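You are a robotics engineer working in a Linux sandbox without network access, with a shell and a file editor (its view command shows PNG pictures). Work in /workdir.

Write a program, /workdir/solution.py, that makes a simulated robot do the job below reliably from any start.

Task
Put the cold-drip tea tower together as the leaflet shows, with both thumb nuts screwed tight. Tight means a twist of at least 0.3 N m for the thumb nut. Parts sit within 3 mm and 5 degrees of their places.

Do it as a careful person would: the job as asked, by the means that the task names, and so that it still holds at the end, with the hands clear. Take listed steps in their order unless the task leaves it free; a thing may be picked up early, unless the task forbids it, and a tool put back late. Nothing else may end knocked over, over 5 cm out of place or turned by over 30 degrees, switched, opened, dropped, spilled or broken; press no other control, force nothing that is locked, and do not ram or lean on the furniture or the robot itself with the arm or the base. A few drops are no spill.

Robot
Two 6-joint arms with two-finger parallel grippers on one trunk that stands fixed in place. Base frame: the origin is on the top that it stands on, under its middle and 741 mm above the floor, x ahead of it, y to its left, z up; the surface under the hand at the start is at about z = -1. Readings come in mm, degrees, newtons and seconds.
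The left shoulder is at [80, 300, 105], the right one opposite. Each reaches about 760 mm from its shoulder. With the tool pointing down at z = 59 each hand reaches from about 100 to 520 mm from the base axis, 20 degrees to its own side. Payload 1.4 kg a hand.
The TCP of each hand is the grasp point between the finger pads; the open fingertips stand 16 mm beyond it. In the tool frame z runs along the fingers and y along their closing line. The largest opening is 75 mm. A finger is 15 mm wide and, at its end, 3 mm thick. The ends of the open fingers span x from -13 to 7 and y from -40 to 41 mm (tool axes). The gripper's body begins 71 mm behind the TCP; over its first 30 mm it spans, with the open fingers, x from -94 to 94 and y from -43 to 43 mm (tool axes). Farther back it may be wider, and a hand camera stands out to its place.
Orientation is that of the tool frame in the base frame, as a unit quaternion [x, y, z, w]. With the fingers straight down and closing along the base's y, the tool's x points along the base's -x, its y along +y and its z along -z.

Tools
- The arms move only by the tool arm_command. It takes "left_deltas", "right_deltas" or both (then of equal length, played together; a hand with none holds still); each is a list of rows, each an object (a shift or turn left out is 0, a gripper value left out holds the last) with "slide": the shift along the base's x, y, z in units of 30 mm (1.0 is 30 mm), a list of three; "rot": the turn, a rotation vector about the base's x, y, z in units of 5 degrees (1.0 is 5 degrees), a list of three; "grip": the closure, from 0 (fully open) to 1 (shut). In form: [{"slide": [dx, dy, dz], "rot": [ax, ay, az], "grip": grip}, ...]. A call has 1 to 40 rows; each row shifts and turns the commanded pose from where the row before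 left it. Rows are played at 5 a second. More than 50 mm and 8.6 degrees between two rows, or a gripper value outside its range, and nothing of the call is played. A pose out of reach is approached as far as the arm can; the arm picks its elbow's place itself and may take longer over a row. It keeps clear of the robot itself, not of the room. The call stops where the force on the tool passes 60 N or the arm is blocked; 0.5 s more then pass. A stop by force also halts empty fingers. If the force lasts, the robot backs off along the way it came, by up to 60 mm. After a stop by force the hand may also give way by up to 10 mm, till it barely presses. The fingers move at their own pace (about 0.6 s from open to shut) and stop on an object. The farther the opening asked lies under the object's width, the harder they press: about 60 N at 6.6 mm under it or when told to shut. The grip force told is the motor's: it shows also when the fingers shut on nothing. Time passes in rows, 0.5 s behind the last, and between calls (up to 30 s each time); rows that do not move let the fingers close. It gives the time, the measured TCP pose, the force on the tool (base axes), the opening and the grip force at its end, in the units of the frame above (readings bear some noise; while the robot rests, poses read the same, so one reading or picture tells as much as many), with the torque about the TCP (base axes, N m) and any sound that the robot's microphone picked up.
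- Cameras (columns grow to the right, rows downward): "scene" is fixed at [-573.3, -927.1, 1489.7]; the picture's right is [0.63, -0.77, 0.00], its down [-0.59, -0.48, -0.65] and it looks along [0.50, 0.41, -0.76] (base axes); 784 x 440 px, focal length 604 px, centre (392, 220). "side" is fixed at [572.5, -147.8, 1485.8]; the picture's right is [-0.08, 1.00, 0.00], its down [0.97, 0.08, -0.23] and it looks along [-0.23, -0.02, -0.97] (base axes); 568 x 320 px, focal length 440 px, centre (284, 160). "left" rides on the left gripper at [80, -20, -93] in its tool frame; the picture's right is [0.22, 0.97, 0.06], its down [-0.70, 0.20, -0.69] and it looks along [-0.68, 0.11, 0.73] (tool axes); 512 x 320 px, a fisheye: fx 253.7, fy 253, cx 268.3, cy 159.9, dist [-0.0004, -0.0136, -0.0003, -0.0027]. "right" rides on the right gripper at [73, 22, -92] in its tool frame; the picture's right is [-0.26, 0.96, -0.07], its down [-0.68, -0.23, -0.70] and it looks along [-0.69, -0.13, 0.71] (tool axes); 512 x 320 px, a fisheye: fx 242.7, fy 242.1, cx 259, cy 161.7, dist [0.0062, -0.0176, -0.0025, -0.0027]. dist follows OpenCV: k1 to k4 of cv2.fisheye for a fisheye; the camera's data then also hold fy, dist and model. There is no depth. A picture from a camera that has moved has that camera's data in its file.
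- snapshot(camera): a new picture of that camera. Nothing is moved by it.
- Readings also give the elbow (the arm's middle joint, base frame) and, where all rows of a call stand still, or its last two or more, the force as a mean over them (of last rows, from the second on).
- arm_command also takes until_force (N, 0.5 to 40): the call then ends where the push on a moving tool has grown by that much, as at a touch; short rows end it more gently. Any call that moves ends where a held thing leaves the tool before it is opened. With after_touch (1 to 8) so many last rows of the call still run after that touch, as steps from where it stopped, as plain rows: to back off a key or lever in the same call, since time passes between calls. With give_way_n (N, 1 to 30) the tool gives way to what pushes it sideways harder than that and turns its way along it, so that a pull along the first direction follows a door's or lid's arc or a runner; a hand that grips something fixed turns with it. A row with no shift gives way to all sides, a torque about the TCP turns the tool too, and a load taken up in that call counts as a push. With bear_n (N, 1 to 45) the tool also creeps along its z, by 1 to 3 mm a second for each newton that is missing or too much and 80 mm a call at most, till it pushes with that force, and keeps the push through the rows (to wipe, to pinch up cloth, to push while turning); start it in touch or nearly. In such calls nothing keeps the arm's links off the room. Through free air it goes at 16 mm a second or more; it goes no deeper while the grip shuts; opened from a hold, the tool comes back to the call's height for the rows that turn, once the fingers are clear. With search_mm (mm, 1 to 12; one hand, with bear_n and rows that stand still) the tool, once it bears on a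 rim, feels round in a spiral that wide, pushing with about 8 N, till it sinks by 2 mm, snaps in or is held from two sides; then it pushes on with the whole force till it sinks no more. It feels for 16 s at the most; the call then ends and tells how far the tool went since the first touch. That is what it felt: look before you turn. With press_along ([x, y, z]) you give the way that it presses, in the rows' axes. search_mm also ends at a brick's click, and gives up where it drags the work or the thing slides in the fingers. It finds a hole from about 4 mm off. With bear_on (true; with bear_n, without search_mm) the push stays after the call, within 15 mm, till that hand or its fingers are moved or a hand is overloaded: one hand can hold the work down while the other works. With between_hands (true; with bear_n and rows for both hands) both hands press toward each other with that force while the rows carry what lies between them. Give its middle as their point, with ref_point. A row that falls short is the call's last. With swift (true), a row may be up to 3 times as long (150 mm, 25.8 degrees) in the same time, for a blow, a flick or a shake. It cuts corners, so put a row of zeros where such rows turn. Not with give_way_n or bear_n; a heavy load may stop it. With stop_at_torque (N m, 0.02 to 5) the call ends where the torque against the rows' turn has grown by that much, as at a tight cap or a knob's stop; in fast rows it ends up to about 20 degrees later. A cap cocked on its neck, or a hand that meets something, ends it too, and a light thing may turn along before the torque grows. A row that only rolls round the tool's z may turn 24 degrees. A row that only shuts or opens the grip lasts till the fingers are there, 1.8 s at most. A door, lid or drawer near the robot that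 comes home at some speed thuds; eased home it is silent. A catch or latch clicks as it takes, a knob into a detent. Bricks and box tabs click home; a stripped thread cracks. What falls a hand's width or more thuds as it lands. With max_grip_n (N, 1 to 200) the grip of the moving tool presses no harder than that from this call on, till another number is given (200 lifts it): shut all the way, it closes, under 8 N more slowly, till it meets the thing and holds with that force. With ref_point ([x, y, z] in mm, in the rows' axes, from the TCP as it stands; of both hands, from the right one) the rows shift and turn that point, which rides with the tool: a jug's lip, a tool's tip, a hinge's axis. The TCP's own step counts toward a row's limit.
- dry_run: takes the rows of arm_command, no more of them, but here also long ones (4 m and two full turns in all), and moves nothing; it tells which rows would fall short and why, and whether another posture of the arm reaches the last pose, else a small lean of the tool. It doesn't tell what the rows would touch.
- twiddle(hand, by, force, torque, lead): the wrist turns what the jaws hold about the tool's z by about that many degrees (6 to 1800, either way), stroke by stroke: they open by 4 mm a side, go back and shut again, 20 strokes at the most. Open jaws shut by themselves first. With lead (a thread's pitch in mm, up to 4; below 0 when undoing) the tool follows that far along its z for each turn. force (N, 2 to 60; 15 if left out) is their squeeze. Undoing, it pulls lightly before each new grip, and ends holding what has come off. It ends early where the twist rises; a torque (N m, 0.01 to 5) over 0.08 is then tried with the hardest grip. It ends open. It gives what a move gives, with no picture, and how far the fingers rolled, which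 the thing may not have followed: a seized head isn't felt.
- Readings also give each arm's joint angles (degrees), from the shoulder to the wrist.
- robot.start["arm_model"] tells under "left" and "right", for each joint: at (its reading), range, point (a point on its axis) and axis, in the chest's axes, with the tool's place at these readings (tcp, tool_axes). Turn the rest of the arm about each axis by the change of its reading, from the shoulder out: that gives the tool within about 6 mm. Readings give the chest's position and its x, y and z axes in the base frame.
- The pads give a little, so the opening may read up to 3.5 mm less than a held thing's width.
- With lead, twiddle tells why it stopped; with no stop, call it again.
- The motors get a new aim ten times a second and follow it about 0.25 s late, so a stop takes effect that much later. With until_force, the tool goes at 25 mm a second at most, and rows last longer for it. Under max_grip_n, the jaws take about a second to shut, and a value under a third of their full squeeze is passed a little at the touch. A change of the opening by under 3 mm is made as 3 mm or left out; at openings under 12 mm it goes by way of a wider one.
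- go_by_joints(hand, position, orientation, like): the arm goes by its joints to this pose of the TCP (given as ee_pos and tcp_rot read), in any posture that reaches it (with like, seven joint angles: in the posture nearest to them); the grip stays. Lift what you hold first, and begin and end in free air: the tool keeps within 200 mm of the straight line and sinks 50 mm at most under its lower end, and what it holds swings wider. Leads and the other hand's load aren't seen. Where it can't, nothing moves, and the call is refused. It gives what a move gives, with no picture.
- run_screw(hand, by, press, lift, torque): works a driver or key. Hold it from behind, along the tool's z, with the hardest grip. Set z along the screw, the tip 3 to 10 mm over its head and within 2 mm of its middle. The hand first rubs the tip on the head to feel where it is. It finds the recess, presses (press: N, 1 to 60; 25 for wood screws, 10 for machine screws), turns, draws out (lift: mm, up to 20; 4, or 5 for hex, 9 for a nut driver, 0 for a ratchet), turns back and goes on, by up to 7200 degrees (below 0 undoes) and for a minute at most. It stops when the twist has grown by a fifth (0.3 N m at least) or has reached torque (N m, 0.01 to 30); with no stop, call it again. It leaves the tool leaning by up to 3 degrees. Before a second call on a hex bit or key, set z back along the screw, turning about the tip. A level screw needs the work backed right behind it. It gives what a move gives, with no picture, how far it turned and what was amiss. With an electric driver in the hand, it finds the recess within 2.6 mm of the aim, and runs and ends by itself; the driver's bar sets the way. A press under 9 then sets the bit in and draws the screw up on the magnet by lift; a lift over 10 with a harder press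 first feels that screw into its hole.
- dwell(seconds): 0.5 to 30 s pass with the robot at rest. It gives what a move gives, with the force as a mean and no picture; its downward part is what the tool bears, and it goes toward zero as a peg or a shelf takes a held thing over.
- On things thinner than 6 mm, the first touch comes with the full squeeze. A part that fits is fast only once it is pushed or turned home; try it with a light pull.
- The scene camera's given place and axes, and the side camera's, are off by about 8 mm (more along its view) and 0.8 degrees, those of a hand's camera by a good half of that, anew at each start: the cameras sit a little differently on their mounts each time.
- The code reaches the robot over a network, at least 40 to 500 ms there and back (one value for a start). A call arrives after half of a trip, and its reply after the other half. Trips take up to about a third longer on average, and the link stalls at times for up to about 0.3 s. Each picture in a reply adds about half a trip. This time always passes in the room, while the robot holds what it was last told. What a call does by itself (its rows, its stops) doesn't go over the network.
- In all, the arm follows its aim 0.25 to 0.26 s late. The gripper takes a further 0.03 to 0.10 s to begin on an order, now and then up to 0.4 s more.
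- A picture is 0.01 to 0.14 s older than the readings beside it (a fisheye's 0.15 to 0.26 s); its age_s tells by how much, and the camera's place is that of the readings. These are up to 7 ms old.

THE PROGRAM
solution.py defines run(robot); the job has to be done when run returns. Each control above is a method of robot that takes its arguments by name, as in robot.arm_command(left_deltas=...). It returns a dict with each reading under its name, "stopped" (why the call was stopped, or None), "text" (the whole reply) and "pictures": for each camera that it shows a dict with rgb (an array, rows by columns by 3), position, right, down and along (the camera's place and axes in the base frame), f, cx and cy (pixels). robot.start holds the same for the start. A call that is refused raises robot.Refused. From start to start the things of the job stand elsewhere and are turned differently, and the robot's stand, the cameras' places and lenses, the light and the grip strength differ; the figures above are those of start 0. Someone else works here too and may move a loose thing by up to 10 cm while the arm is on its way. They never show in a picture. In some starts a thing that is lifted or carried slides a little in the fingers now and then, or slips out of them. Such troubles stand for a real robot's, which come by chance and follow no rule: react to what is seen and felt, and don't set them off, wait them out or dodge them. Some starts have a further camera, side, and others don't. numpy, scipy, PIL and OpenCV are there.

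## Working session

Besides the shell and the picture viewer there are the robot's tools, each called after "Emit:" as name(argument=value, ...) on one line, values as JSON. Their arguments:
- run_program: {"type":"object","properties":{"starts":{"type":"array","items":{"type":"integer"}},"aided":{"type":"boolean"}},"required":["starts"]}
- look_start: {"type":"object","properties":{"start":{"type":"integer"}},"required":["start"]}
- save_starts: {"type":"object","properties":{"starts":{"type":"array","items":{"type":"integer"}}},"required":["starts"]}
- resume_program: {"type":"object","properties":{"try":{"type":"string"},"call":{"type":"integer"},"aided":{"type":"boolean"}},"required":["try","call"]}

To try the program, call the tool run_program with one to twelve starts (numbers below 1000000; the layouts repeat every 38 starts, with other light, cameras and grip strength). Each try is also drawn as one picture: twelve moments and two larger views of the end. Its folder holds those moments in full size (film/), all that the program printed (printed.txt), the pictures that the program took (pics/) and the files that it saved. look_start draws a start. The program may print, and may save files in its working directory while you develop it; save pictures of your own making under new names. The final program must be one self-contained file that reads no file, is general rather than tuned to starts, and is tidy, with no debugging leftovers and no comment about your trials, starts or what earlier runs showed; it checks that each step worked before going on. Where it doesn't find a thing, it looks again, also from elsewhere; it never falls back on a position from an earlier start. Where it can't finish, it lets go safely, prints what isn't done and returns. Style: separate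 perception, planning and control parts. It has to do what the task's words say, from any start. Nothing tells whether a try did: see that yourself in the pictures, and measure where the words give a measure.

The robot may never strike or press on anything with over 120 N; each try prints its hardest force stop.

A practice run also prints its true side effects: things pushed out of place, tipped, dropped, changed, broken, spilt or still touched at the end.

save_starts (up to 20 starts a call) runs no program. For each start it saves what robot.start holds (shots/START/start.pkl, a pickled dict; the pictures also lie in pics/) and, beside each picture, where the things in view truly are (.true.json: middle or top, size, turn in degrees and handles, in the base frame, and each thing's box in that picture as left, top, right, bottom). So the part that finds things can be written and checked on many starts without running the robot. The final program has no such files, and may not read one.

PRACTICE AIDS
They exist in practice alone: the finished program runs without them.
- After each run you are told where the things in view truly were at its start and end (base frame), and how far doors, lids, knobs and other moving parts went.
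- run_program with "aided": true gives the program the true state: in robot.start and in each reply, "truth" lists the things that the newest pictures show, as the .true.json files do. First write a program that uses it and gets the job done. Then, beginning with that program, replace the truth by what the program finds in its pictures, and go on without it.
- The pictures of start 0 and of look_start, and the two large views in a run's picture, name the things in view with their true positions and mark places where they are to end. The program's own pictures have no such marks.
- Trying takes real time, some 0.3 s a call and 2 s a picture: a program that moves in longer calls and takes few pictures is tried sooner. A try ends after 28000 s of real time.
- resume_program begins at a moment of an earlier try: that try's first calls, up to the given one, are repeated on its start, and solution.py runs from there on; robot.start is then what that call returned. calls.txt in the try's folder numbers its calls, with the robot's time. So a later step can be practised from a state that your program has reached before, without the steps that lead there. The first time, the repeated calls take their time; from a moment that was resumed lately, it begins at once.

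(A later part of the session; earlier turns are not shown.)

```bash
cd /workdir && cat src/t_scout.py src/u_handling.py
```

```text
# =============================================================================
# Control: looking round
# =============================================================================

class Gone(Trouble):
    """A part is not where it was believed to be."""

    def __init__(self, part):
        super().__init__(f"the {part.kind} is not where it was")
        self.part = part


class Lost(Trouble):
    """A part has been looked for everywhere in vain."""


class Scout:
    """Takes the hand cameras over the table to find the parts and the free room."""

    WHOLE_TABLE = grid((30, -700), (660, 720), 45).reshape(-1, 3)
    AROUND = np.r_[np.c_[arc(45)[::28, :2], np.zeros(6)], [[0, 0, 95]]]
    TALLEST_PART = 105.0

    def __init__(self, rig):
        self.rig, self.belief, self.tracker = rig, rig.belief, rig.tracker
        self.views, self.region, self.rng = [], True, np.random.default_rng(0)

    def sweep(self, hand, spots, most, least_gain, views, unsure=()):
        """Takes pictures of spots from new places for as long as they add enough to the given views."""
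        rig, views = self.rig, list(views)
        if not len(spots):
            return
        rig.park(other_hand(hand))
        viewpoints = Viewpoints(rig.workspace(hand), rig.view(hand), self.rng)
        for _ in range(most):
            posture, gain = viewpoints.best(spots, views, rig.joints[hand])
            if gain < least_gain:
                break
            rig.go(hand, posture)
            views.append(rig.look(hand, unsure))
            self.views.append(views[-1])

    def sweep_both(self, spots, most, least_gain, border=0.0):
        for hand in sorted(HANDS, key=lambda hand: -joint_distance(self.rig.joints[hand], parked(hand))):
            own = spots[:, 1] * (1 if hand == "left" else -1) >= -border
            self.sweep(hand, spots[own], most, least_gain, self.views)

    def finder(self):
        return Finder(self.tracker, self.views, self.region)

    def survey(self):
        """Finds the base from high up, then the other parts from nearer by."""
        rig, belief = self.rig, self.belief
        for hand, arm in rig.arms.items():
            self.tracker.fit(rig.view(hand, Picture(rig.robot.start["pictures"][hand]["rgb"])), [FINGERS])
            arm.trace(rising(belief, hand, arm.joints), until_force=25)
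            rig.park(hand)
        for most in (6, 3, 3):
            self.sweep_both(self.WHOLE_TABLE, most, 0, border=120)
            self.finder().locate([belief.base])
            if belief.base.located:
                break
        else:
            raise Trouble("the tower's base is nowhere to be seen")
        for hand in HANDS[::-1]:
            slab = apply(rig.frame(belief.base), grid((-120, -70), (120, 70), 35).reshape(-1, 3) + SLAB_TOP * EZ)
            self.sweep(hand, slab, 3, 0.12 * len(slab), [view for view in self.views if view.hand == hand])
        rig.heaps["unseen parts"] = Heap(True, self.TALLEST_PART, self.TALLEST_PART)
        for attempt in range(4):
            if attempt:
                self.sweep_open_ground(self.WHOLE_TABLE, 3)
            if self.search(belief.kit[1:], fallen=attempt > 1, measure_room=True):
                break
        else:
            raise Trouble("not to be seen: " + ", ".join(part.kind for part in belief.kit if not part.located))
        self.review()
        rig.heaps, self.views = {"room": measured_room(self.finder(), 30)}, []

    def sweep_open_ground(self, area, most):
        area = area[(at_cells(self.rig.heaps["room"].side, area) > -60) & (area[:, 0] > 0)]
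        self.sweep_both(area, most, 0.08 * len(area) * (not self.views), border=100)

    def search(self, parts, fallen, measure_room=False):
        """Looks closer at whatever covers the table, and tells whether the parts were found."""
        small = [part for part in parts if part.shape.radius < 50]
        finder = self.finder()
        finder.locate([part for part in parts if part not in small and not part.located])
        if measure_room:
            self.rig.heaps["room"] = measured_room(finder, 50)
        for part in small:
            part.carrier = None
        sites = [frame[:3, 3] for frame in self.finder().guesses("nut")[:len(small)]]
        sites += [part.local[:3, 3] for part in parts if part.located and part.kind == "board"]
        self.sweep_both((np.reshape(sites, (-1, 1, 3)) + self.AROUND).reshape(-1, 3), 5, 0.2 * len(self.AROUND))
        self.finder().locate([part for part in parts if part not in small and not part.located])
        self.finder().locate(small, fallen)
        missing = [part for part in small if not part.located]
        if missing:
            for frame in self.finder().guesses("nut")[:len(missing)]:
                self.sweep("left" if frame[1, 3] > 0 else "right", frame[:3, 3] + self.AROUND / 2, 3, 0, [])
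            self.finder().locate(missing, fallen)
        return all(part.located for part in parts)

    def confirm(self, hand, part):
        """Looks at a part from up to three new places, until it shows."""
        spots, self.views = apply(self.rig.frame(part), part.shape.body[:, :3] * self.belief.scale), []
        for _ in range(3):
            self.sweep(hand, spots, 1, 0, self.views, [part])
            if any(view.whole_match(part).seen for view in self.views):
                return
        if Match.pooled([view.whole_match(part) for view in self.views]).missed:
            raise Gone(part)

    def check_neighbours(self, hand, part):
        """Makes sure of the parts around one, as far as they did not show in the last pictures."""
        for other in self.belief.parts:
            near = norm((self.rig.frame(other) - self.rig.frame(part))[:3, 3]) < 170 + part.shape.radius
            if near and other.carrier == TABLE and other.misses:
                self.confirm(hand, other)

    def find_again(self, part, last_seen):
        """Looks in ever wider circles round the pose from which a part has gone."""
        rig, belief, centre = self.rig, self.belief, last_seen[:2, 3]
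        parts, part.carrier = [part], None
        away, height = norm(CELLS[..., :2] - centre), 350 if part is belief.base else self.TALLEST_PART
        rig.heaps["unseen parts"], self.views = Heap(away < 130 + part.shape.radius, height, height), []
        try:
            for reach in np.array([130, 130, 260, 500]) + part.shape.radius:
                self.region = away < 1.3 * reach
                self.sweep_open_ground(grid(centre - reach, centre + reach, reach / 4).reshape(-1, 3), 3)
                for other in belief.parts:
                    together = {part.kind, other.kind} <= {"board", "sleeve"} and other.carrier == TABLE
                    if together and Match.pooled([view.match(other) for view in self.views]).missed:
                        parts, other.carrier = parts + [other], None
                if self.search(parts, fallen=True):
                    break
            else:
                raise Lost(f"the {part.kind} is nowhere to be seen")
        finally:
            del rig.heaps["unseen parts"], self.views[:]
        if part is belief.base and part.local[:3, 0] @ last_seen[:3, 0] < 0:
            part.local = part.local @ upright((0, 0, 0), np.pi)
        self.study(part)

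    def study(self, part):
        """Decides how a nut lies from close by, since its two ends look alike from afar."""
        rig, hand, views = self.rig, self.rig.nearest_hand(part), []
        if part.kind != "nut":
            return
        rig.park(other_hand(hand))
        spot = apply(rig.frame(part), part.shape.middle) * [1, 1, 0]
        for tool in close_views(rig.workspace(hand), spot, rig.arms[hand].gap):
            rig.reach(hand, tool)
            views.append(rig.look(hand))
        if views:
            Finder(self.tracker, views).reconsider(part)

    def review(self):
        """Goes through all views once more, now that it is known what they show."""
        belief = self.belief
        belief.covariance = np.diag(belief.SPREAD ** 2) / 4
        for part in belief.parts:
            belief.loosen(part, on_table(2, 1 * DEG))
        for view in self.views[::-1]:
            belief.arm_moved(view.hand, np.inf)
            self.tracker.fit(view, belief.parts)
        for hand in HANDS:
            for view in [view for view in self.views if view.hand == hand][-4:]:
                self.tracker.fit(view, [FINGERS])


# =============================================================================
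# Control: picking, placing, and screwing
# =============================================================================

class Handler:
    """Carries out planned transfers under the hand's own camera."""

    GRASPED = np.array([0.8, 0.5, 0.8, 0.7 * DEG, 2 * DEG, 0.7 * DEG])
    SEATED = np.array([0.8, 0.8, 1.5, 1 * DEG, 1 * DEG, 0.5 * DEG])

    def __init__(self, rig, scout):
        self.rig, self.belief, self.scout = rig, rig.belief, scout

    def grips(self, hand, kind):
        """Whether the fingers stand as far apart as they do on this kind of part."""
        return -6 < self.rig.arms[hand].gap - HANDLES[kind].width * self.belief.scale < 6

    def easy_over(self, hand, tool, heights):
        """The first of some poses over one at which the arm is at ease."""
        tools = shifted(tool, np.outer(heights, EZ))
        strain = self.rig.workspace(hand).strain(tools, self.rig.arms[hand].gap)
        return tools[np.append(strain[:-1] < 1.5, True).argmax()]

    def find(self, hand, part):
        """Looks at a part that the hand is coming to, and tells whether it shows."""
        before = self.rig.frame(part)
        self.belief.loosen(part, on_table(1, 0.5 * DEG))
        match = self.rig.look(hand, [part]).whole_match(part)
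        if match.missed:
            raise Gone(part)
        if norm((self.rig.frame(part) - before)[:3, 3]) > 10:
            raise Trouble(f"the {part.kind} has shifted")
        return match.seen

    def grasp(self, plan):
        rig, belief, hand, part = self.rig, self.belief, plan.hand, plan.part
        arm, held = rig.arms[hand], inverse(rig.frame(part)) @ plan.grasp
        rig.park(other_hand(hand))
        arm.open_to(opening(part.kind, belief.scale, 20))
        rig.reach(hand, self.easy_over(hand, backed(plan.grasp, STAND_OFF), (60, 30, 0)))
        seen = self.find(hand, part)
        self.scout.check_neighbours(hand, part)
        rig.reach(hand, backed(rig.frame(part) @ held, STAND_OFF))
        for distance in (30, 0):
            if not arm.glide(backed(rig.frame(part) @ held, distance), until_force=20):
                raise Trouble(f"the hand met something near the {part.kind}")
            seen |= self.find(hand, part)
        if not seen:
            raise Gone(part)
        arm.settle(rig.frame(part) @ held, 0.8)
        arm.shut(HANDLES[part.kind].squeeze)
        if not self.grips(hand, part.kind):
            arm.open_to(opening(part.kind, belief.scale, 20))
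            raise Trouble(f"the fingers did not close properly on the {part.kind}")
        frame, across = rig.frame(part), arm.tool[:3, 1]
        frame = shifted(frame, across * ((arm.tool - frame @ held)[:3, 3] @ across))
        belief.put(part, hand, frame, np.zeros(6), rig.joints)
        belief.loosen(part, self.GRASPED * (3 if part.kind == "shelf" else 1), PAD)

    def pick(self, plan):
        """Takes a part and lifts it straight up, clear of its peg and its neighbours."""
        self.grasp(plan)
        arm, start = self.rig.arms[plan.hand], self.rig.frame(plan.part)[2, 3]
        for _ in range(2):
            short = LIFT + start - self.rig.frame(plan.part)[2, 3]
            if short > 8:
                arm.glide(self.easy_over(plan.hand, arm.tool, short + np.array([50, 25, 0])), 6)
                self.watch(plan.hand)

    def watch(self, hand):
        """Looks how the held part sits now."""
        part = self.rig.held(hand)
        if not self.grips(hand, part.kind):
            raise Trouble(f"the {part.kind} has slipped")
        self.rig.look(hand)

    def place(self, hand, site):
        """Brings the held part down on a site and lets go of it."""
        rig, part = self.rig, self.rig.held(hand)
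        strain, release = plan_release(rig.workspace(hand), part, site)
        if not np.isfinite(strain):
            raise Trouble(f"the {part.kind} cannot be put in place as it is held")
        rig.reach(hand, self.easy_over(hand, release, site.drop + np.array([35, 22, HOVER])))
        self.fit(hand, site, release[:3, :3])

    def fit(self, hand, site, rotation):
        fitting = Fitting(self, hand, site, rotation)
        try:
            fitting.enter()
            if fitting.part.kind == "press":
                fitting.lower(4)
                fitting.line_up(4)
            fitting.lower(-1)
        except Trouble:
            if self.grips(hand, fitting.part.kind):
                fitting.back_out()
                raise
            if not fitting.entered:
                raise
        self.let_go(hand, site)

    def reseat(self, plan):
        """Takes hold of a part that has caught on the way to its seat, and brings it home."""
        self.grasp(plan)
        self.fit(plan.hand, plan.site, plan.grasp[:3, :3])

    def let_go(self, hand, site):
        rig, belief, part = self.rig, self.belief, self.rig.held(hand)
        frame, seat = rig.frame(part), site.frame(belief)
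        rig.arms[hand].open_to(opening(part.kind, belief.scale, 14))
        if site.carrier == TABLE:
            belief.put(part, TABLE, shifted(seat, (frame - seat)[:3, 3] * [1, 1, 0]), on_table(2, 1.5 * DEG))
        else:
            belief.put(part, site.carrier, seat, self.SEATED)
            belief.loosen(belief.base, on_table(0.5, 0.3 * DEG))
        rig.withdraw(hand)
        if not rig.look(hand, [part]).match(part).seen:
            self.scout.confirm(hand, part)

    def set_down(self, hand):
        """Puts the held part on a free place of the table."""
        space, part = self.rig.workspace(hand), self.rig.held(hand)
        sites = free_sites(space, part, Planner.MIDDLE + (150 if hand == "left" else -150) * EY)
        costs = np.array([plan_release(space, part, site)[0] + 9 * has_fallen(site.local) for site in sites])
        if not np.isfinite(costs).any():
            raise Trouble(f"there is no room to put the {part.kind} down")
        site = sites[np.argmin(costs + np.linspace(0, 2, len(sites)))]
        release = plan_release(space, part, site)[1]
        self.rig.reach(hand, self.easy_over(hand, release, (45, 25, HOVER)))
        self.rig.arms[hand].glide(release, 2.5, until_force=20)
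        self.let_go(hand, site)
        self.scout.study(part)

    def take_post(self, plan, squeeze):
        rig, belief, arm = self.rig, self.belief, self.rig.arms[plan.hand]
        held = inverse(rig.frame(belief.base)) @ plan.tool
        rig.park(other_hand(plan.hand))
        arm.open_to(opening("base", belief.scale, 20))
        rig.reach(plan.hand, shifted(plan.tool, plan.way_out))
        for share in (0.4, 0):
            self.find(plan.hand, belief.base)
            if not arm.glide(shifted(rig.frame(belief.base) @ held, share * plan.way_out), until_force=20):
                raise Trouble("the hand met something near the post")
        self.find(plan.hand, belief.base)
        arm.settle(rig.frame(belief.base) @ held, 0.7)
        arm.shut(squeeze)
        belief.loosen(belief.base, on_table(1, 0.5 * DEG))
        if not self.grips(plan.hand, "base"):
            self.leave_post(plan)
            raise Trouble("the fingers did not close properly on the post")

    def leave_post(self, plan):
        arm = self.rig.arms[plan.hand]
        arm.open_to(opening("base", self.belief.scale, 20))
        arm.glide(shifted(arm.tool, plan.way_out))
        self.belief.loosen(self.belief.base, on_table(1, 0.5 * DEG))
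        self.rig.look(plan.hand)

    def drag_base(self, plan, shift):
        """Slides the tower over the table by one of its posts."""
        belief, arm = self.belief, self.rig.arms[plan.hand]
        self.take_post(plan, 200)
        start = arm.tool
        try:
            for share in (0.5, 1):
                before = arm.tool
                arm.glide(shifted(start, share * shift), 2, until_force=35)
                belief.base.local = shifted(belief.base.local, (arm.tool - before)[:3, 3] * [1, 1, 0])
                belief.loosen(belief.base, on_table(3, 2 * DEG))
                self.rig.look(plan.hand)
        finally:
            self.leave_post(plan)


class Fitting:
    """Lines a held part up with its site and lowers it, looking after each move."""

    PROBE = 6.0

    def __init__(self, handler, hand, site, rotation):
        self.handler, self.rig, self.belief = handler, handler.rig, handler.belief
        self.hand, self.arm, self.part = hand, self.rig.arms[hand], self.rig.held(hand)
        self.site, self.rotation = site, rotation
        self.aside, self.entered = np.zeros(3), False

    def tool_at(self, height):
        goal = shifted(self.site.frame(self.belief), self.aside + height * EZ)
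        return tool_for(self.part, self.belief.local(self.part), goal, self.rotation)

    def misfit(self):
        """How far the part's foot, or each hole of a shelf, is from its place."""
        frame, goal = self.rig.frame(self.part), self.site.frame(self.belief)
        points = np.outer([-ROD_X, ROD_X] if self.part.kind == "shelf" else [0], EX) * self.belief.scale
        return apply(frame, points) - apply(goal, points * np.sign(frame[:3, 0] @ goal[:3, 0])) - self.aside

    @property
    def height(self):
        return self.misfit()[:, 2].mean()

    def look(self, touching):
        if touching and self.site.carrier != TABLE:
            self.belief.loosen(self.belief.base, on_table(1.2, 0.6 * DEG))
        self.handler.watch(self.hand)

    def move(self, height, pace, **options):
        """Takes the part to a height over its place, and tells how much higher it has stayed."""
        self.arm.glide(self.tool_at(height), pace, **options)
        self.look(height < self.site.drop)
        return self.misfit()[:, 2].max() - height

    def line_up(self, height):
        site = self.site
        for _ in range(6):
            self.arm.glide(self.tool_at(height), 3, until_force=20)
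            self.arm.settle(self.tool_at(height), site.tolerance, self.belief.local(self.part)[:3, 3])
            self.handler.watch(self.hand)
            if norm(self.misfit()[:, :2]).max() < site.tolerance:
                break

    def enter(self):
        """Tries the part on its guide, and a little to the side if it does not go in."""
        self.handler.watch(self.hand)
        depth = min(self.PROBE, self.site.drop)
        self.entered = self.misfit()[:, 2].max() < self.site.drop - self.PROBE
        asides = [0 * EX, 0 * EX, EX, -EX, EY, -EY]
        while not self.entered:
            if not asides:
                raise Trouble(f"the {self.part.kind} does not go in")
            self.aside = 1.5 * asides.pop(0)
            self.line_up(self.site.drop + 4.5)
            self.entered = not depth or self.move(self.site.drop - depth, 1.5, until_force=20) < depth - 2.5
        self.aside = np.zeros(3)

    def wiggle(self):
        """Circles under a light push, so that the part slips off a ledge."""
        angle = np.arange(0, 720, 45) * DEG
        steps = np.c_[1.5 * np.cos(angle), 1.5 * np.sin(angle), np.zeros((len(angle), 3)), DEG * np.sin(1.5 * angle)]
        self.arm.trace(nudged(self.tool_at(self.height - 3), steps), until_force=25)
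        self.look(True)

    def lower(self, floor):
        """Slides the part down to a height over its seat, working it loose where it sticks."""
        snags = 0
        while self.height > floor + 2.5:
            height = self.height - 40 if self.height > 48 else floor
            if self.move(height, 4 if height > floor else 2.5, until_force=20) > 5:
                snags += 1
                if snags > 4:
                    raise Trouble(f"the {self.part.kind} sticks above its seat")
                self.move(self.height + 3, 2)
                if snags > 1:
                    self.wiggle()
            elif height == floor:
                break

    def back_out(self):
        """Lifts the part straight off its guide."""
        for _ in range(3):
            short = self.site.drop + HOVER - self.misfit()[:, 2].min()
            if short > HOVER / 2:
                self.arm.glide(shifted(self.arm.tool, short * EZ), 4, until_force=25)
                self.look(True)


class Screwer:
    """Turns a thumb nut stroke by stroke; as a context it brings the hand to the nut and away again."""

    RISING, TIGHT, ENOUGH = 0.24, 0.5, 0.42
    FREE_THREAD, WHOLE_THREAD = 4.7 * 360 * DEG, 9 * 360 * DEG

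    def __init__(self, handler, nut, stroke):
        self.handler, self.rig, self.belief = handler, handler.rig, handler.belief
        self.nut, self.stroke, self.arm = nut, stroke, handler.rig.arms[stroke.hand]
        self.gap, self.sweep, self.twists = opening("nut", self.belief.scale, 13), stroke.first - stroke.last, []
        self.home = self.centre = self.lead = np.zeros(3)

    def __enter__(self):
        self.arm.open_to(self.gap)
        self.rig.reach(self.stroke.hand, self.tools(np.pi, 20)[0])
        self.look()
        self.arm.glide(self.tools(np.pi)[0], 3, until_force=20)
        return self

    def __exit__(self, *trouble):
        self.arm.open_to(self.gap)
        self.rig.withdraw(self.stroke.hand)
        self.look()

    @property
    def height(self):
        return self.belief.local(self.nut)[2, 3] - UPPER_DECK * self.belief.scale

    def tools(self, spacing, lift=0.0):
        stroke, centre = self.stroke, self.rig.frame(self.nut)[:3, 3] + NUT_GRIP + lift * EZ
        return np.array([hold(centre + share * self.lead, stroke.first - share * self.sweep, stroke.tilt)
                         for share in np.linspace(0, 1, 2 + int(self.sweep / spacing))])

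    def look(self):
        self.belief.loosen(self.nut, np.array([0, 0, 0.5, 0, 0, 0]))
        self.belief.loosen(self.belief.base, on_table(0.8, 0.4 * DEG))
        self.rig.look(self.stroke.hand)

    def grip(self):
        self.look()
        self.arm.settle(self.tools(np.pi)[0], 1.1)
        self.arm.shut(200)
        if not self.handler.grips(self.stroke.hand, "nut"):
            raise Trouble("the fingers did not close properly on the nut")

    def turn_freely(self):
        """One quick stroke; tells whether the nut still runs easily."""
        if not self.arm.trace(self.tools(8 * DEG)[1:], stop_at_torque=0.2):
            return False
        self.nut.local = shifted(self.nut.local, -np.clip(self.height, 0, PITCH * self.sweep / (2 * np.pi)) * EZ)
        return self.arm.twist < self.RISING

    def turn_with_feeling(self):
        """One stroke in small steps; tells whether the twist has stayed at that of a tight nut."""
        for tool in self.tools(5 * DEG)[1:]:
            self.arm.trace(tool[None])
            self.twists.append(self.arm.twist)
            if sum(self.twists[-3:]) > 3 * self.TIGHT:
                return True
        return sum(twist > self.ENOUGH for twist in self.twists[-40:]) >= 6

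    def swing_back(self):
        self.arm.open_to(self.gap)
        tools = self.tools(8 * DEG)
        nearest = (tools[:, :3, :3] * self.arm.tool[:3, :3]).sum((1, 2)).argmax()
        self.arm.trace(tools[nearest::-1])

    def counter_walking(self, turned):
        """Leads the strokes against the way the tower walks under them, and tells how far it has come."""
        before, self.centre = self.centre, self.rig.frame(self.nut)[:3, 3] * [1, 1, 0]
        if not turned:
            self.home = before = self.centre
        self.lead = np.clip(self.lead - 0.6 * (self.centre - before) - 0.15 * (self.centre - self.home), -4, 4)
        return norm(self.centre - self.home)

    def run_down(self):
        """Spins the nut down most of its thread, short of the shelf."""
        for stroke in range(int(self.FREE_THREAD * self.belief.scale / self.sweep)):
            if stroke:
                self.swing_back()
            self.grip()
            if self.counter_walking(stroke > 0) > 12 or not self.turn_freely():
                break

    def tighten(self):
        """Turns the nut until it is tight; the other hand has to hold the tower."""
        easy = True
        for _ in range(int(self.WHOLE_THREAD / self.sweep)):
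            self.grip()
            if easy:
                easy = self.turn_freely()
            elif self.turn_with_feeling():
                if self.height > 2.2:
                    raise Trouble("the nut binds above the shelf")
                return
            else:
                easy = max(self.twists[-4:]) < self.RISING
            self.swing_back()
        raise Trouble("the nut does not get tight")
```

```bash
cd /workdir/dev && cat ov.py && python ov.py 029_start95 339 348 341 343 && sed -n 150,200p ../runs/029_start95/notes.txt | cut -c1-200
```

```text
from lib import *
L=getlog(sys.argv[1]); ims=[]
for n in map(int,sys.argv[2:]):
    b,v=recview(L,n); ims.append(overlay(v,b)); print(n,[(p.kind,'%.2f/%d'%m) for p,m in v.matches.items() if m.length])
ims=[cv2.resize(i,(896,560),interpolation=cv2.INTER_AREA) for i in ims]+[np.zeros((560,896,3),np.uint8)]*(len(ims)%2)
cv2.imwrite('/workdir/tmp/a.png',np.vstack([np.hstack(ims[i:i+2]) for i in range(0,len(ims),2)]))
339 [('board', '1.04/16'), ('sleeve', '0.65/255'), ('sleeve', '0.44/200')]
348 [('board', '1.08/16'), ('sleeve', '0.62/258'), ('sleeve', '0.41/199')]
341 [('board', '0.99/398'), ('sleeve', '0.79/190')]
343 [('board', '0.75/428'), ('sleeve', '0.84/183'), ('nut', '0.88/116')]
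PRINT first sleeve: the first sleeve cannot be brought within reach
  look 364 l t929 gap39.4 [5.6 2.8 2.8] 
  look 366 l t933 gap39.4 [1.6 1.1 2.4]  | base 114% err[ 0.6  0.1 -0.5]
  look 368 l t937 gap39.4 [1.5 1.3 1.3] 
PRINT first sleeve: the first sleeve cannot be brought within reach
  look 370 l t969 gap39.4 [-4.4  0.5 -2.8]  | base 104% err[ 0.5  0.3 -0.5]
  look 372 l t974 gap39.4 [ 0.2 -0.5 -0.9] 
  look 374 l t982 gap39.4 [ 2.7 -1.3  2.0] 
PRINT first sleeve: the first sleeve cannot be brought within reach
  look 376 l t1016 gap39.4 [ 2.7  1.2 -0.4]  | base 99% err[ 0.5  0.2 -0.5]
  look 378 l t1021 gap39.4 [ 0.2 -1.5  0.9] 
  look 380 l t1029 gap39.4 [1.6 0.9 2.1] 
PRINT first sleeve: the first sleeve cannot be brought within reach
PRINT Giving up: the first sleeve cannot be brought within reach
PRINT Not done: first sleeve, second sleeve, upper shelf, first thumb nut, second thumb nut, tall beaker, lid
real 1554.8999886512756 MB 328
```

View /workdir/tmp/a.png

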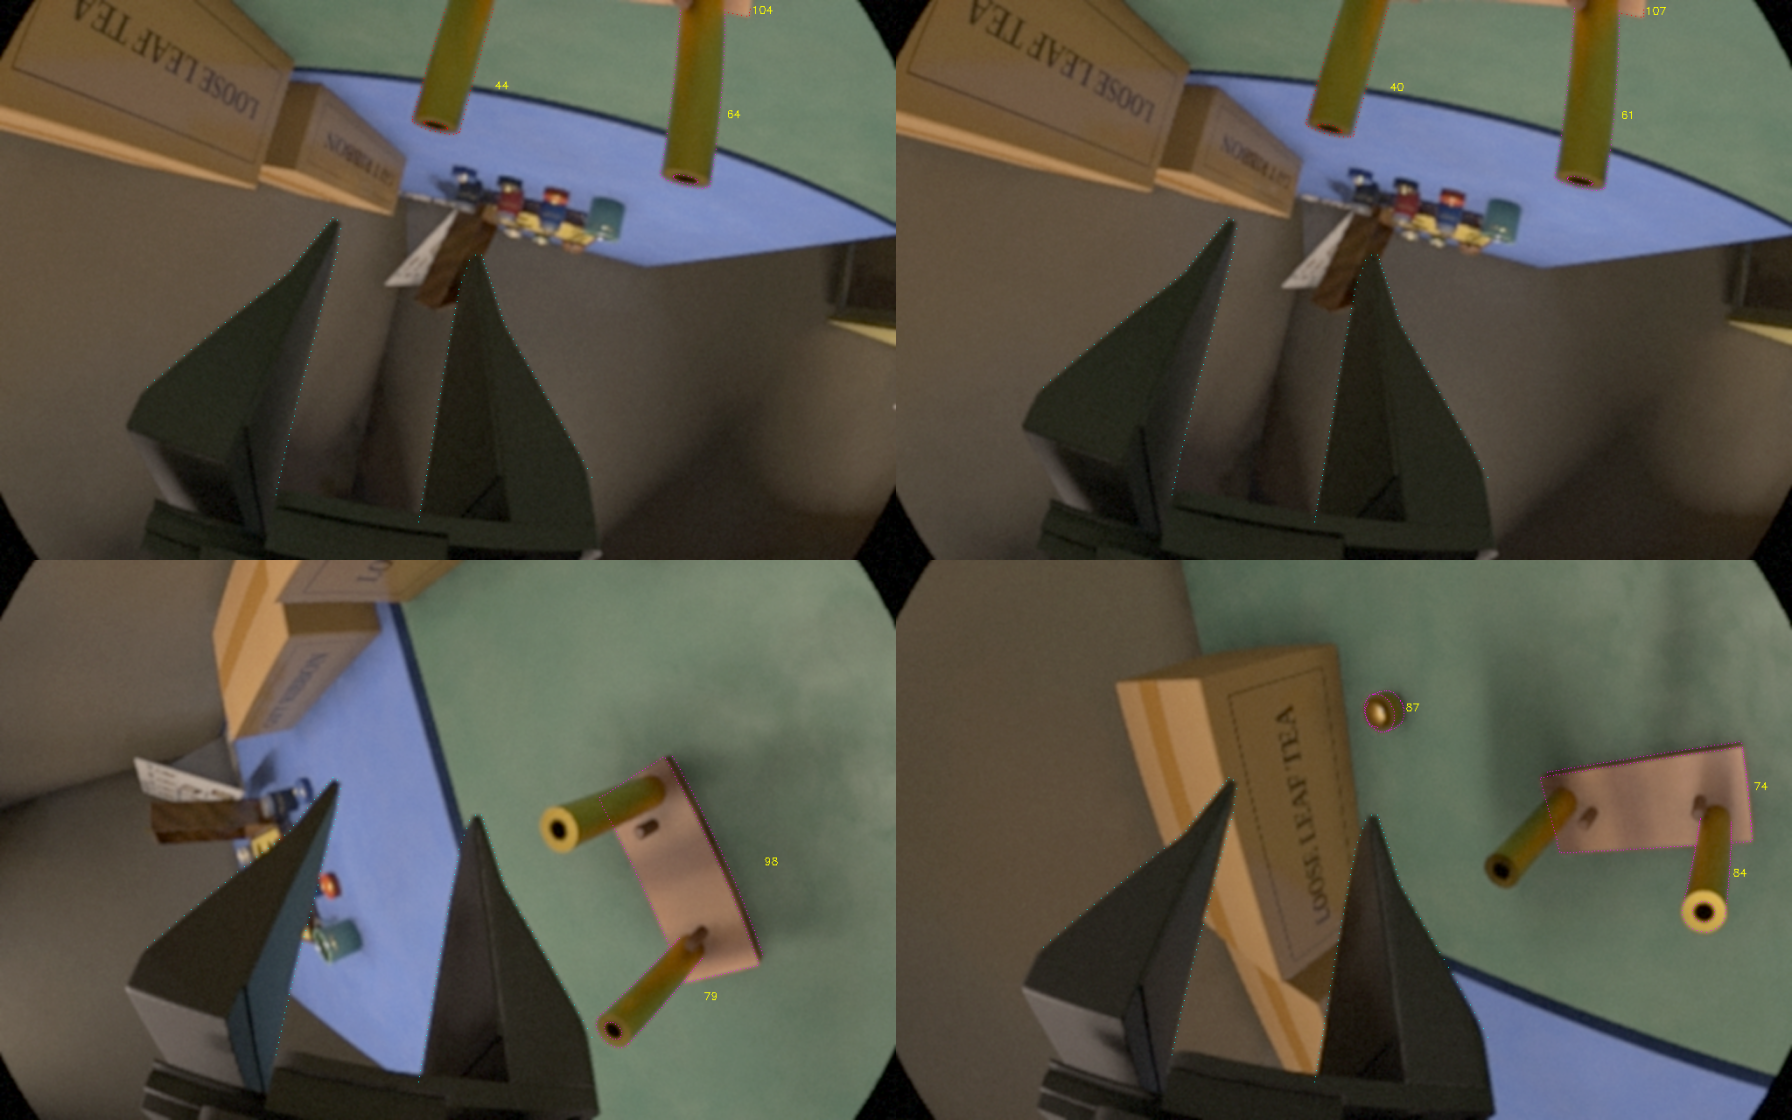

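```bash
cd /workdir && cat src/d_pictures.py src/f_tracking.py
```

```text
# =============================================================================
# Perception: pictures and their edges
# =============================================================================

def sample(image, pixels):
    """Bilinear values of an image at pixels (..., 2)."""
    flat = np.asarray(pixels, np.float32).reshape(-1, 2)
    grid = np.r_[flat, np.zeros((256 - len(flat) % 256, 2), np.float32)].reshape(-1, 256, 2)
    values = cv2.remap(image, grid, None, cv2.INTER_LINEAR, borderMode=cv2.BORDER_REPLICATE)
    return values.reshape(grid.size // 2, -1)[:len(flat)].reshape(np.shape(pixels)[:-1] + image.shape[2:])


def blur(image, sigma):
    return cv2.GaussianBlur(image, (0, 0), sigma)


class Lens:
    """The fisheye lens of a hand camera."""

    def __init__(self, picture):
        self.focal = np.array([picture["f"], picture["fy"]])
        self.centre = np.array([picture["cx"], picture["cy"]]) - 0.5
        self.dist = np.array(picture["dist"], float)
        self.size = np.array(picture["rgb"].shape[1::-1])
        self.hand_tints = set()

    @property
    def grey(self):
        """The camera's colour cast, as the grey hand shows it in the best light."""
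        return np.median(sorted(self.hand_tints)[-3:], 0)

    def bend(self, angle):
        s, k = np.minimum(angle, 1.3) ** 2, self.dist
        return angle * (1 + s * (k[0] + s * (k[1] + s * (k[2] + s * k[3]))))

    def project(self, points):
        side = norm(points[..., :2]) + 1e-9
        stretch = self.bend(np.arctan2(side, points[..., 2])) / side
        return self.centre + self.focal * points[..., :2] * stretch[..., None]

    def rays(self, pixels):
        flat = (pixels - self.centre) / self.focal
        angles = np.linspace(0, 1.6, 400)
        angle = np.interp(norm(flat), self.bend(angles), angles)[..., None]
        return np.concatenate([unit(flat) * np.sin(angle), np.cos(angle)], -1)

    def shows(self, pixels, margin=4):
        inside = ((pixels >= margin) & (pixels <= self.size - 1 - margin)).all(-1)
        return inside & (norm((pixels - self.centre) / self.focal) < 1.02 - margin / 250)


class Picture:
    """A picture as lightness, redness and yellowness, with ways to find edges in it."""

    GAMMA = 2.2
    MIX = np.array([[0.35, 0.45, 0.2], [1.8, -1.8, 0], [0.55, 0.55, -1.1]], np.float32)

    def __init__(self, rgb):
        self.rgb = rgb
        self.light = blur((rgb / np.float32(255)) ** self.GAMMA, 0.6)
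        smooth = blur(self.colour_of(self.light), 0.7)
        dx, dy = (cv2.Sobel(smooth, -1, i, 1 - i, scale=1 / 8) for i in (1, 0))
        xx, yy, xy = (dx * dx).sum(2), (dy * dy).sum(2), (dx * dy).sum(2)
        self.grain = max(float(np.sqrt(np.percentile((xx + yy)[:, 60:-60], 35))), 0.003)
        self.lines = np.dstack([xx - yy, 2 * xy]) / (xx + yy + (2.5 * self.grain + 0.012) ** 2)[..., None]

    def smooth_lines(self, width):
        """The field of edge directions (as doubled angles), blurred over some pixels."""
        return blur(self.lines, width)

    def colour_of(self, light):
        return np.log(light ** (1 / self.GAMMA) + 0.16) @ self.MIX.T

    def tints(self):
        return np.log(blur(self.rgb / np.float32(255), 1.0) + 0.02) @ self.MIX.T

    def bareness(self, grey, free):
        """How much each pixel looks like a green or blue table top (about 1)."""
        colour = self.tints() - grey
        green = -colour[..., 1] - 1.5 * np.maximum(np.abs(colour[..., 2]) - 0.12, 0)
        table = sample(green, free)
        usual = np.median(np.r_[table[table > 0.17], np.full(200, 0.35)])
        bare = np.maximum((green / usual - 0.3) / 0.6, np.minimum((-colour[..., 2] - 0.3) / 0.15, 1))
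        return np.float32(np.clip(bare, 0, 2) * (self.rgb[..., :2].max(2) < 225))

    def find_edges(self, pixels, normals, widths, reach):
        """Offsets along the normals to the likeliest edges nearby, and how clear these are.

        An edge with a width is a wire, which shows as two opposite steps.  Edges are
        chosen by their colour contrast and placed in linear light, where blur does
        not shift them.
        """
        steps = np.arange(-np.ceil(reach) - 3, np.ceil(reach) + 3.1, 0.5)
        across, wire = normals[:, None, ::-1] * [1, -1], widths[:, None] > 0
        half = wire * np.maximum(widths[:, None] / 2, 1)
        spots = pixels[:, None] + np.array([steps - half, steps + half])[..., None] * normals[:, None]
        light = sum(sample(self.light, spots + k * across) for k in (-1.3, 0, 1.3)) / 3

        def response(profiles):
            first, second = (profiles[:, :, 4:] - profiles[:, :, :-4]) / 4
            second = np.where(wire[..., None], -second, second)
            return first + second, first - second

        steps, rows = steps[2:-2], np.arange(len(pixels))[:, None]
        change, lopsided = response(self.colour_of(light))
        golden = wire * 0.25 * (change[..., 1] + change[..., 2])
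        strength = np.maximum(norm(change) - 0.6 * norm(lopsided) + golden, 0)
        merit = (np.sqrt(strength) * np.exp(-0.7 * (steps / reach) ** 2)
                 * (strength == ndimage.maximum_filter1d(strength, 3)))
        best = merit[:, 3:-3].argmax(1)[:, None] + 3
        height = (strength * (merit > 0))[rows, best][:, 0]
        wanted = change[rows, best] @ self.MIX / (light.mean(0)[rows, best + 2] + 0.005)
        signal = (response(light)[0] * wanted).sum(2)
        best = best + signal[rows, best + np.arange(-2, 3)].argmax(1)[:, None] - 2
        left, middle, right = signal[rows, best + np.arange(-1, 2)].T
        fine = 0.25 * (left - right) / np.minimum(left - 2 * middle + right, -1e-9)
        clear = height ** 3 / (height ** 3 + (2.5 * self.grain + 0.006) ** 3)
        return steps[best[:, 0]] + np.clip(fine, -0.3, 0.3), clear * np.where(np.abs(fine) < 0.3, 1, 0.3)


# =============================================================================
# Perception: fitting the belief to the edges in a picture
# =============================================================================

FINGERS = "fingers"
Edges = collections.namedtuple("Edges", "points tangents outward stuffs")


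class Match(collections.namedtuple("Match", "share length")):
    """How well a thing's edges were found (1 is as usual), and how many pixels of them were in view."""

    @property
    def seen(self):
        return self.length > 25 and self.share > 0.56

    @property
    def missed(self):
        return self.length > 50 and self.share < 0.45

    @property
    def surplus(self):
        return self.length * (self.share - 0.45)

    def beats(self, other):
        return self.share > max(other.share + 0.15, 0.7) and self.length > 80 and self.surplus > other.surplus

    @staticmethod
    def pooled(matches):
        length = sum(match.length for match in matches)
        return Match(sum(match.share * match.length for match in matches) / max(length, 1), length)


def polyline(corners):
    """Evenly spaced points on a line of corners, with their tangents."""
    rows = []
    for a, b in zip(corners, corners[1:]):
        count = max(int(norm(b - a) / SPACING), 1)
        rows += [(*(a + (i + 0.5) / count * (b - a)), *unit(b - a)) for i in range(count)]
    return np.split(np.array(rows), 2, axis=1)


def past_the_hand(lens, mount, gap, points):
    """Which points, given in the camera's frame, are in the picture and not behind fingers or palm."""
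    mask = np.ones(lens.size[::-1], np.uint8)
    finger = polyline(np.r_[FINGER_OUTLINE, [[1, 28, -76], [-94, 3, -62], [-94, 3, -50]], FINGER_OUTLINE[:1]])[0]
    side = max(gap / 2 + 28, 46)
    palm = polyline(np.array([[3, -side, -62], [3, side, -62], [3, side, -160], [3, -side, -160],
                              [3, -side, -62]]))[0]
    for outline in np.split(both_fingers(finger, gap), 2) + [palm]:
        cv2.fillPoly(mask, [np.int32(lens.project(apply(inverse(mount), outline)).round())], 0)
    mask = cv2.erode(mask, cv2.getStructuringElement(cv2.MORPH_ELLIPSE, (7, 7)))
    pixels = lens.project(points)
    return lens.shows(pixels) & (sample(mask, pixels) > 0)


class View:
    """A hand camera's picture together with the arms' joints and openings at that moment."""

    def __init__(self, hand, lens, joints, gaps, picture=None):
        self.hand, self.lens, self.joints, self.gaps, self.picture = hand, lens, joints, gaps, picture
        self.matches, self.table = {}, None

    def match(self, thing):
        return self.matches.get(thing, Match(0, 0))

    def whole_match(self, part):
        """The match of a part together with what it carries."""
        load = [thing for thing in self.matches if thing != FINGERS and thing.carrier is part]
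        return Match.pooled([self.match(each) for each in [part] + load])

    def camera(self, belief):
        return belief.tool(self.hand, self.joints[self.hand]) @ belief.mount(self.hand)

    def poses(self, belief, things):
        """The poses of things in the camera's frame, each with its scale."""
        back, tool = inverse(self.camera(belief)), inverse(belief.mount(self.hand))

        def relative(thing):
            if thing == FINGERS:
                return tool, 1 + 0 * belief.scale
            if thing.carrier == self.hand:
                return tool @ belief.local(thing), belief.scale
            return back @ belief.frame(thing, self.joints), belief.scale

        return {thing: relative(thing) for thing in things}

    def unblocked(self, belief, points):
        """Which points, given in the camera's frame, are in view and not behind the robot."""
        other = other_hand(self.hand)
        links = belief.links(other, self.joints[other])
        spheres = np.r_[TRUNK_BODY, arm_body(belief.links(self.hand, self.joints[self.hand]))[:13],
                        arm_body(links), moved(links[-1], belief.hand_body(other, self.gaps[other]))]
        spheres = moved(inverse(self.camera(belief)), spheres) + [0, 0, 0, 2]
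        free = past_the_hand(self.lens, belief.mount(self.hand), self.gaps[self.hand], points)
        along = unit(points[free]) @ spheres[:, :3].T
        crossed = (norm(spheres[:, :3]) ** 2 - along ** 2 < spheres[:, 3] ** 2) & (along > 0)
        free[free] = ~(crossed & (along < norm(points[free])[:, None] + spheres[:, 3] / 2)).any(1)
        return free

    def finger_edges(self):
        points, tangents = polyline(FINGER_OUTLINE[:-1])
        points, tangents = both_fingers(points, self.gaps[self.hand]), both_fingers(tangents, 0)
        return Edges(points, tangents, 0 * tangents, np.full(len(points), RUBBER))

    def edges(self, belief, things):
        """The edges of these things that should show in the picture."""
        if things == [FINGERS]:
            return {FINGERS: self.finger_edges()}
        poses = self.poses(belief, belief.parts)
        backs = {part: inverse(frame) / scale for part, (frame, scale) in poses.items()}
        outlines = [Edges(*part.shape.outline(backs[part][:3, 3])) for part in things]
        owner = np.repeat(np.arange(len(things)), [len(edges.points) for edges in outlines])
        points = np.concatenate([apply(poses[part][0], edges.points * belief.scale)
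                                 for part, edges in zip(things, outlines)])
        shown = self.unblocked(belief, points)
        for part, back in backs.items():
            own = owner == (things.index(part) if part in things else -1)
            for chosen, swell in ((shown & own, -0.4), (shown & ~own, 0.5)):
                if chosen.any():
                    shown[chosen] = ~part.shape.hides(back[:3, 3], apply(back, points[chosen]), swell)
        return {part: Edges(*(column[shown[owner == i]] for column in edges))
                for i, (part, edges) in enumerate(zip(things, outlines)) if shown[owner == i].sum() > 5}


class Trace:
    """A thing's edges in a picture, and how they move with its pose and scale."""

    def __init__(self, lens, frame, scale, edges):
        arms = edges.points @ frame[:3, :3].T
        points = frame[:3, 3] + scale * arms
        self.stuffs, self.pixels = edges.stuffs, lens.project(points)
        rate = (lens.project(points[:, None] + 0.01 * np.eye(3)) - self.pixels[:, None]).swapaxes(1, 2) * 100
        self.rates = np.concatenate([rate, np.cross(scale * arms[:, None], rate), rate @ arms[..., None]], 2)
        along = (rate @ (edges.tangents @ frame[:3, :3].T)[..., None])[..., 0]
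        self.normals = unit(along)[:, ::-1] * [1, -1]
        out = (rate @ (edges.outward @ frame[:3, :3].T)[..., None])[..., 0]
        self.normals *= np.where((self.normals * out).sum(1) < 0, -1, 1)[:, None]
        self.weights = np.minimum(norm(along), 1.5) * np.where(self.stuffs == GLASS, 0.25, 1)
        self.across = (self.normals[..., None] * self.rates).sum(1)
        self.widths = WIRE * norm(self.across[:, :3]) * (self.stuffs == RING)
        x, y = self.normals.T
        self.lines = np.c_[x * x - y * y, 2 * x * y]

    def measure(self, picture, reach):
        self.offsets, clear = picture.find_edges(self.pixels, self.normals, self.widths, reach)
        lines = sample(picture.smooth_lines(1), self.pixels + self.offsets[:, None] * self.normals)
        self.clear = clear * np.clip(2 * (unit(lines) * self.lines).sum(1) - 0.4, 0, 1)
        return self

    def match(self, clarity):
        found = self.weights * self.clear * (np.abs(self.offsets) < 1.2)
        return Match(found.sum() / self.weights.sum() / clarity, SPACING * self.weights.sum())

    def evidence(self, step, reach):
        """Normal equations for pose and scale, allowing for a common shift and swell of the edges."""
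        weights = self.weights * self.clear / (1 + ((self.offsets - self.across @ step) * 3 / reach) ** 2)
        rows = np.c_[self.across, self.offsets, self.normals, self.stuffs != CREASE]
        square = rows.T @ (rows * weights[:, None])
        bias = square[8:, 8:] + np.diag(np.array([0.12, 0.12, 0.2]) ** -2)
        square = square[:8, :8] - square[:8, 8:] @ np.linalg.solve(bias, square[8:, :8])
        return square[:7, :7], square[:7, 7]


def pose_rates(view, belief, things):
    """How each thing's pose in the camera's frame, and its scale, change with the state."""
    tiny = 1e-6
    many = belief.variant(belief.state + tiny * np.eye(len(belief.state) + 1)[:, 1:])
    rates = {}
    for thing, (frames, scales) in view.poses(many, things).items():
        spin = frames[1:, :3, :3] @ frames[0, :3, :3].T
        rates[thing] = np.c_[frames[1:, :3, 3] - frames[0, :3, 3], spin[:, [2, 0, 1], [1, 2, 0]],
                             scales[1:] - scales[0]].T / tiny
    return rates


def traces_of(view, belief, edges):
    return {thing: Trace(view.lens, *placed, edges[thing])
            for thing, placed in view.poses(belief, edges).items()}


def coarse_search(view, belief, edges, rng):
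    """The belief's variant that lays the edges best on the picture's lines, by random search."""
    traces, rates = traces_of(view, belief, edges), pose_rates(view, belief, edges)
    pixels, lines, weights = (np.concatenate([getattr(trace, name) for trace in traces.values()])
                              for name in ("pixels", "lines", "weights"))
    chosen = np.searchsorted(np.cumsum(weights), (np.arange(200) + 0.5) / 200 * weights.sum())
    pixels, lines = pixels[chosen], lines[chosen].astype(np.float32)
    motion = np.concatenate([traces[thing].rates @ rates[thing] for thing in traces])[chosen].reshape(400, -1)
    power, modes = np.linalg.eigh(motion @ belief.covariance @ motion.T)
    wide = power > 200 * 0.7 ** 2
    if power[-1] < 200 * 1.2 ** 2:
        return belief
    root, modes = np.sqrt(power[wide]), modes[:, wide]
    sweep, best = root / np.sqrt(200), np.zeros((1, len(root)))
    radius, count = 1.2 * sweep[-1], int(np.clip(200 * sweep[-1], 500, 4000))
    while radius > 0.5:
        tries = best[rng.integers(len(best), size=count)]
        tries = np.r_[best, tries + rng.normal(size=tries.shape) * np.minimum(radius / sweep, 1.2)]
        spots = pixels + ((tries * root) @ modes.T).reshape(-1, 200, 2)
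        width = int(np.clip(round(radius * 0.7), 1, 4))
        agree = (sample(view.picture.smooth_lines(width), spots) * lines).sum(2)
        merit = (agree * view.lens.shows(spots, 1)).mean(1) * (0.6 + 0.4 * width) - 0.004 * norm(tries) ** 2
        best, radius, count = tries[np.argsort(-merit)[:25]], radius * 0.65, max(count * 2 // 3, 500)
    return belief.variant(belief.state + belief.covariance @ motion.T @ modes @ (best[0] / root))


def refine(view, prior, guess, things):
    """Iterated Kalman update from a nearby guess; gives the new belief and each thing's match."""
    edges = view.edges(guess, things)
    if not edges:
        return prior, {}
    size = len(prior.state)
    for reach in (4, 2.6, 1.7):
        traces = {thing: trace.measure(view.picture, reach)
                  for thing, trace in traces_of(view, guess, edges).items()}
        rates, state = pose_rates(view, guess, edges), guess.state
        for _ in range(3):
            square, pull = np.zeros((size, size)), np.zeros(size)
            for thing, rate in rates.items():
                own_square, own_pull = traces[thing].evidence(rate @ (state - guess.state), reach)
                square, pull = square + rate.T @ own_square @ rate, pull + rate.T @ own_pull
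            covariance = np.linalg.solve(np.eye(size) + prior.covariance @ square, prior.covariance)
            state = prior.state + covariance @ (pull + square @ (guess.state - prior.state))
        guess = prior.variant(state, (covariance + covariance.T) / 2)
    return guess, {thing: trace.measure(view.picture, 2).match(0.7 if thing == FINGERS else CLARITY[thing.kind])
                   for thing, trace in traces_of(view, guess, edges).items()}


class Tracker:
    """Keeps the belief in step with the pictures."""

    CREPT = np.array([0.2, 0.05, 0.2, 0.1 * DEG, 0.4 * DEG, 0.1 * DEG])
    SLID = np.array([4, 0.5, 4, 1.5 * DEG, 6 * DEG, 1.5 * DEG])
    SWUNG = np.array([3, 0.5, 3, 1.5 * DEG, 20 * DEG, 1.5 * DEG])
    CAUGHT = np.array([2, 2, 4, 3 * DEG, 3 * DEG, 0.5 * DEG])

    def __init__(self, belief):
        self.belief, self.rng = belief, np.random.default_rng(0)

    def fit(self, view, things):
        """Fits things together, and learns from those that are seen."""
        view.matches.update(dict.fromkeys(things, Match(0, 0)))
        edges = view.edges(self.belief, things) if things else {}
        if not edges:
            return
        guess = coarse_search(view, self.belief, edges, self.rng)
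        guess, matches = refine(view, self.belief, guess, things)
        view.matches.update(matches)
        seen = [thing for thing, match in matches.items() if match.seen]
        if seen and len(seen) < len(matches):
            guess, matches = refine(view, self.belief, guess, seen)
            view.matches.update(matches)
        if seen:
            self.belief.adopt(guess)

    def changes(self, view, part):
        """What may have happened to a part, the likeliest first: a shift, a spread and its pivot."""
        belief = self.belief
        if part.carrier in HANDS:
            down = -belief.tool(part.carrier, view.joints[part.carrier])[2, :3] * [1, 0, 1]
            slides = [(depth * down, self.SLID, PAD) for depth in (0, 8, 16, 24, 32)]
            return [(0, self.CREPT, PAD), *slides, (0, self.SWUNG, PAD)]
        if part.carrier == TABLE:
            return [(0, spread, None) for spread in (np.zeros(6), on_table(3, 2 * DEG), on_table(12, 6 * DEG))]
        rises = [4, 12] + [THREAD_START * belief.scale - part.local[2, 3]] * (part.kind in ("shelf", "sleeve"))
        return [(0, np.zeros(6), None)] + [(rise * EZ, self.CAUGHT, None) for rise in rises]

    def follow(self, view, part):
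        """Fits a part with what it carries, taking a change for true only if it fits clearly better."""
        belief, best = self.belief, None
        group, before = [each for each in belief.parts if part in (each, each.carrier)], belief.saved()
        for shift, spread, pivot in self.changes(view, part):
            belief.restore(before)
            part.local = shifted(part.local, shift)
            belief.loosen(part, spread, pivot)
            self.fit(view, group)
            if best is None or view.whole_match(part).beats(best[0]):
                best = view.whole_match(part), belief.saved(), dict(view.matches)
            if best[0].share > 0.85 or best[0].length < 80:
                break
        belief.restore(best[1])
        view.matches = best[2]

    def update(self, view, unsure=()):
        """Fits the parts that lie about, then the tower and each held or unsure part."""
        belief = self.belief
        single = [part for part in belief.parts if part is belief.base or part.carrier in HANDS or part in unsure]
        self.fit(view, [part for part in belief.parts if part.carrier == TABLE and part not in single])
        for part in single:
            self.follow(view, part)
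        for part in belief.parts:
            match = view.whole_match(part)
            part.misses = 0 if match.seen else part.misses + match.missed
```

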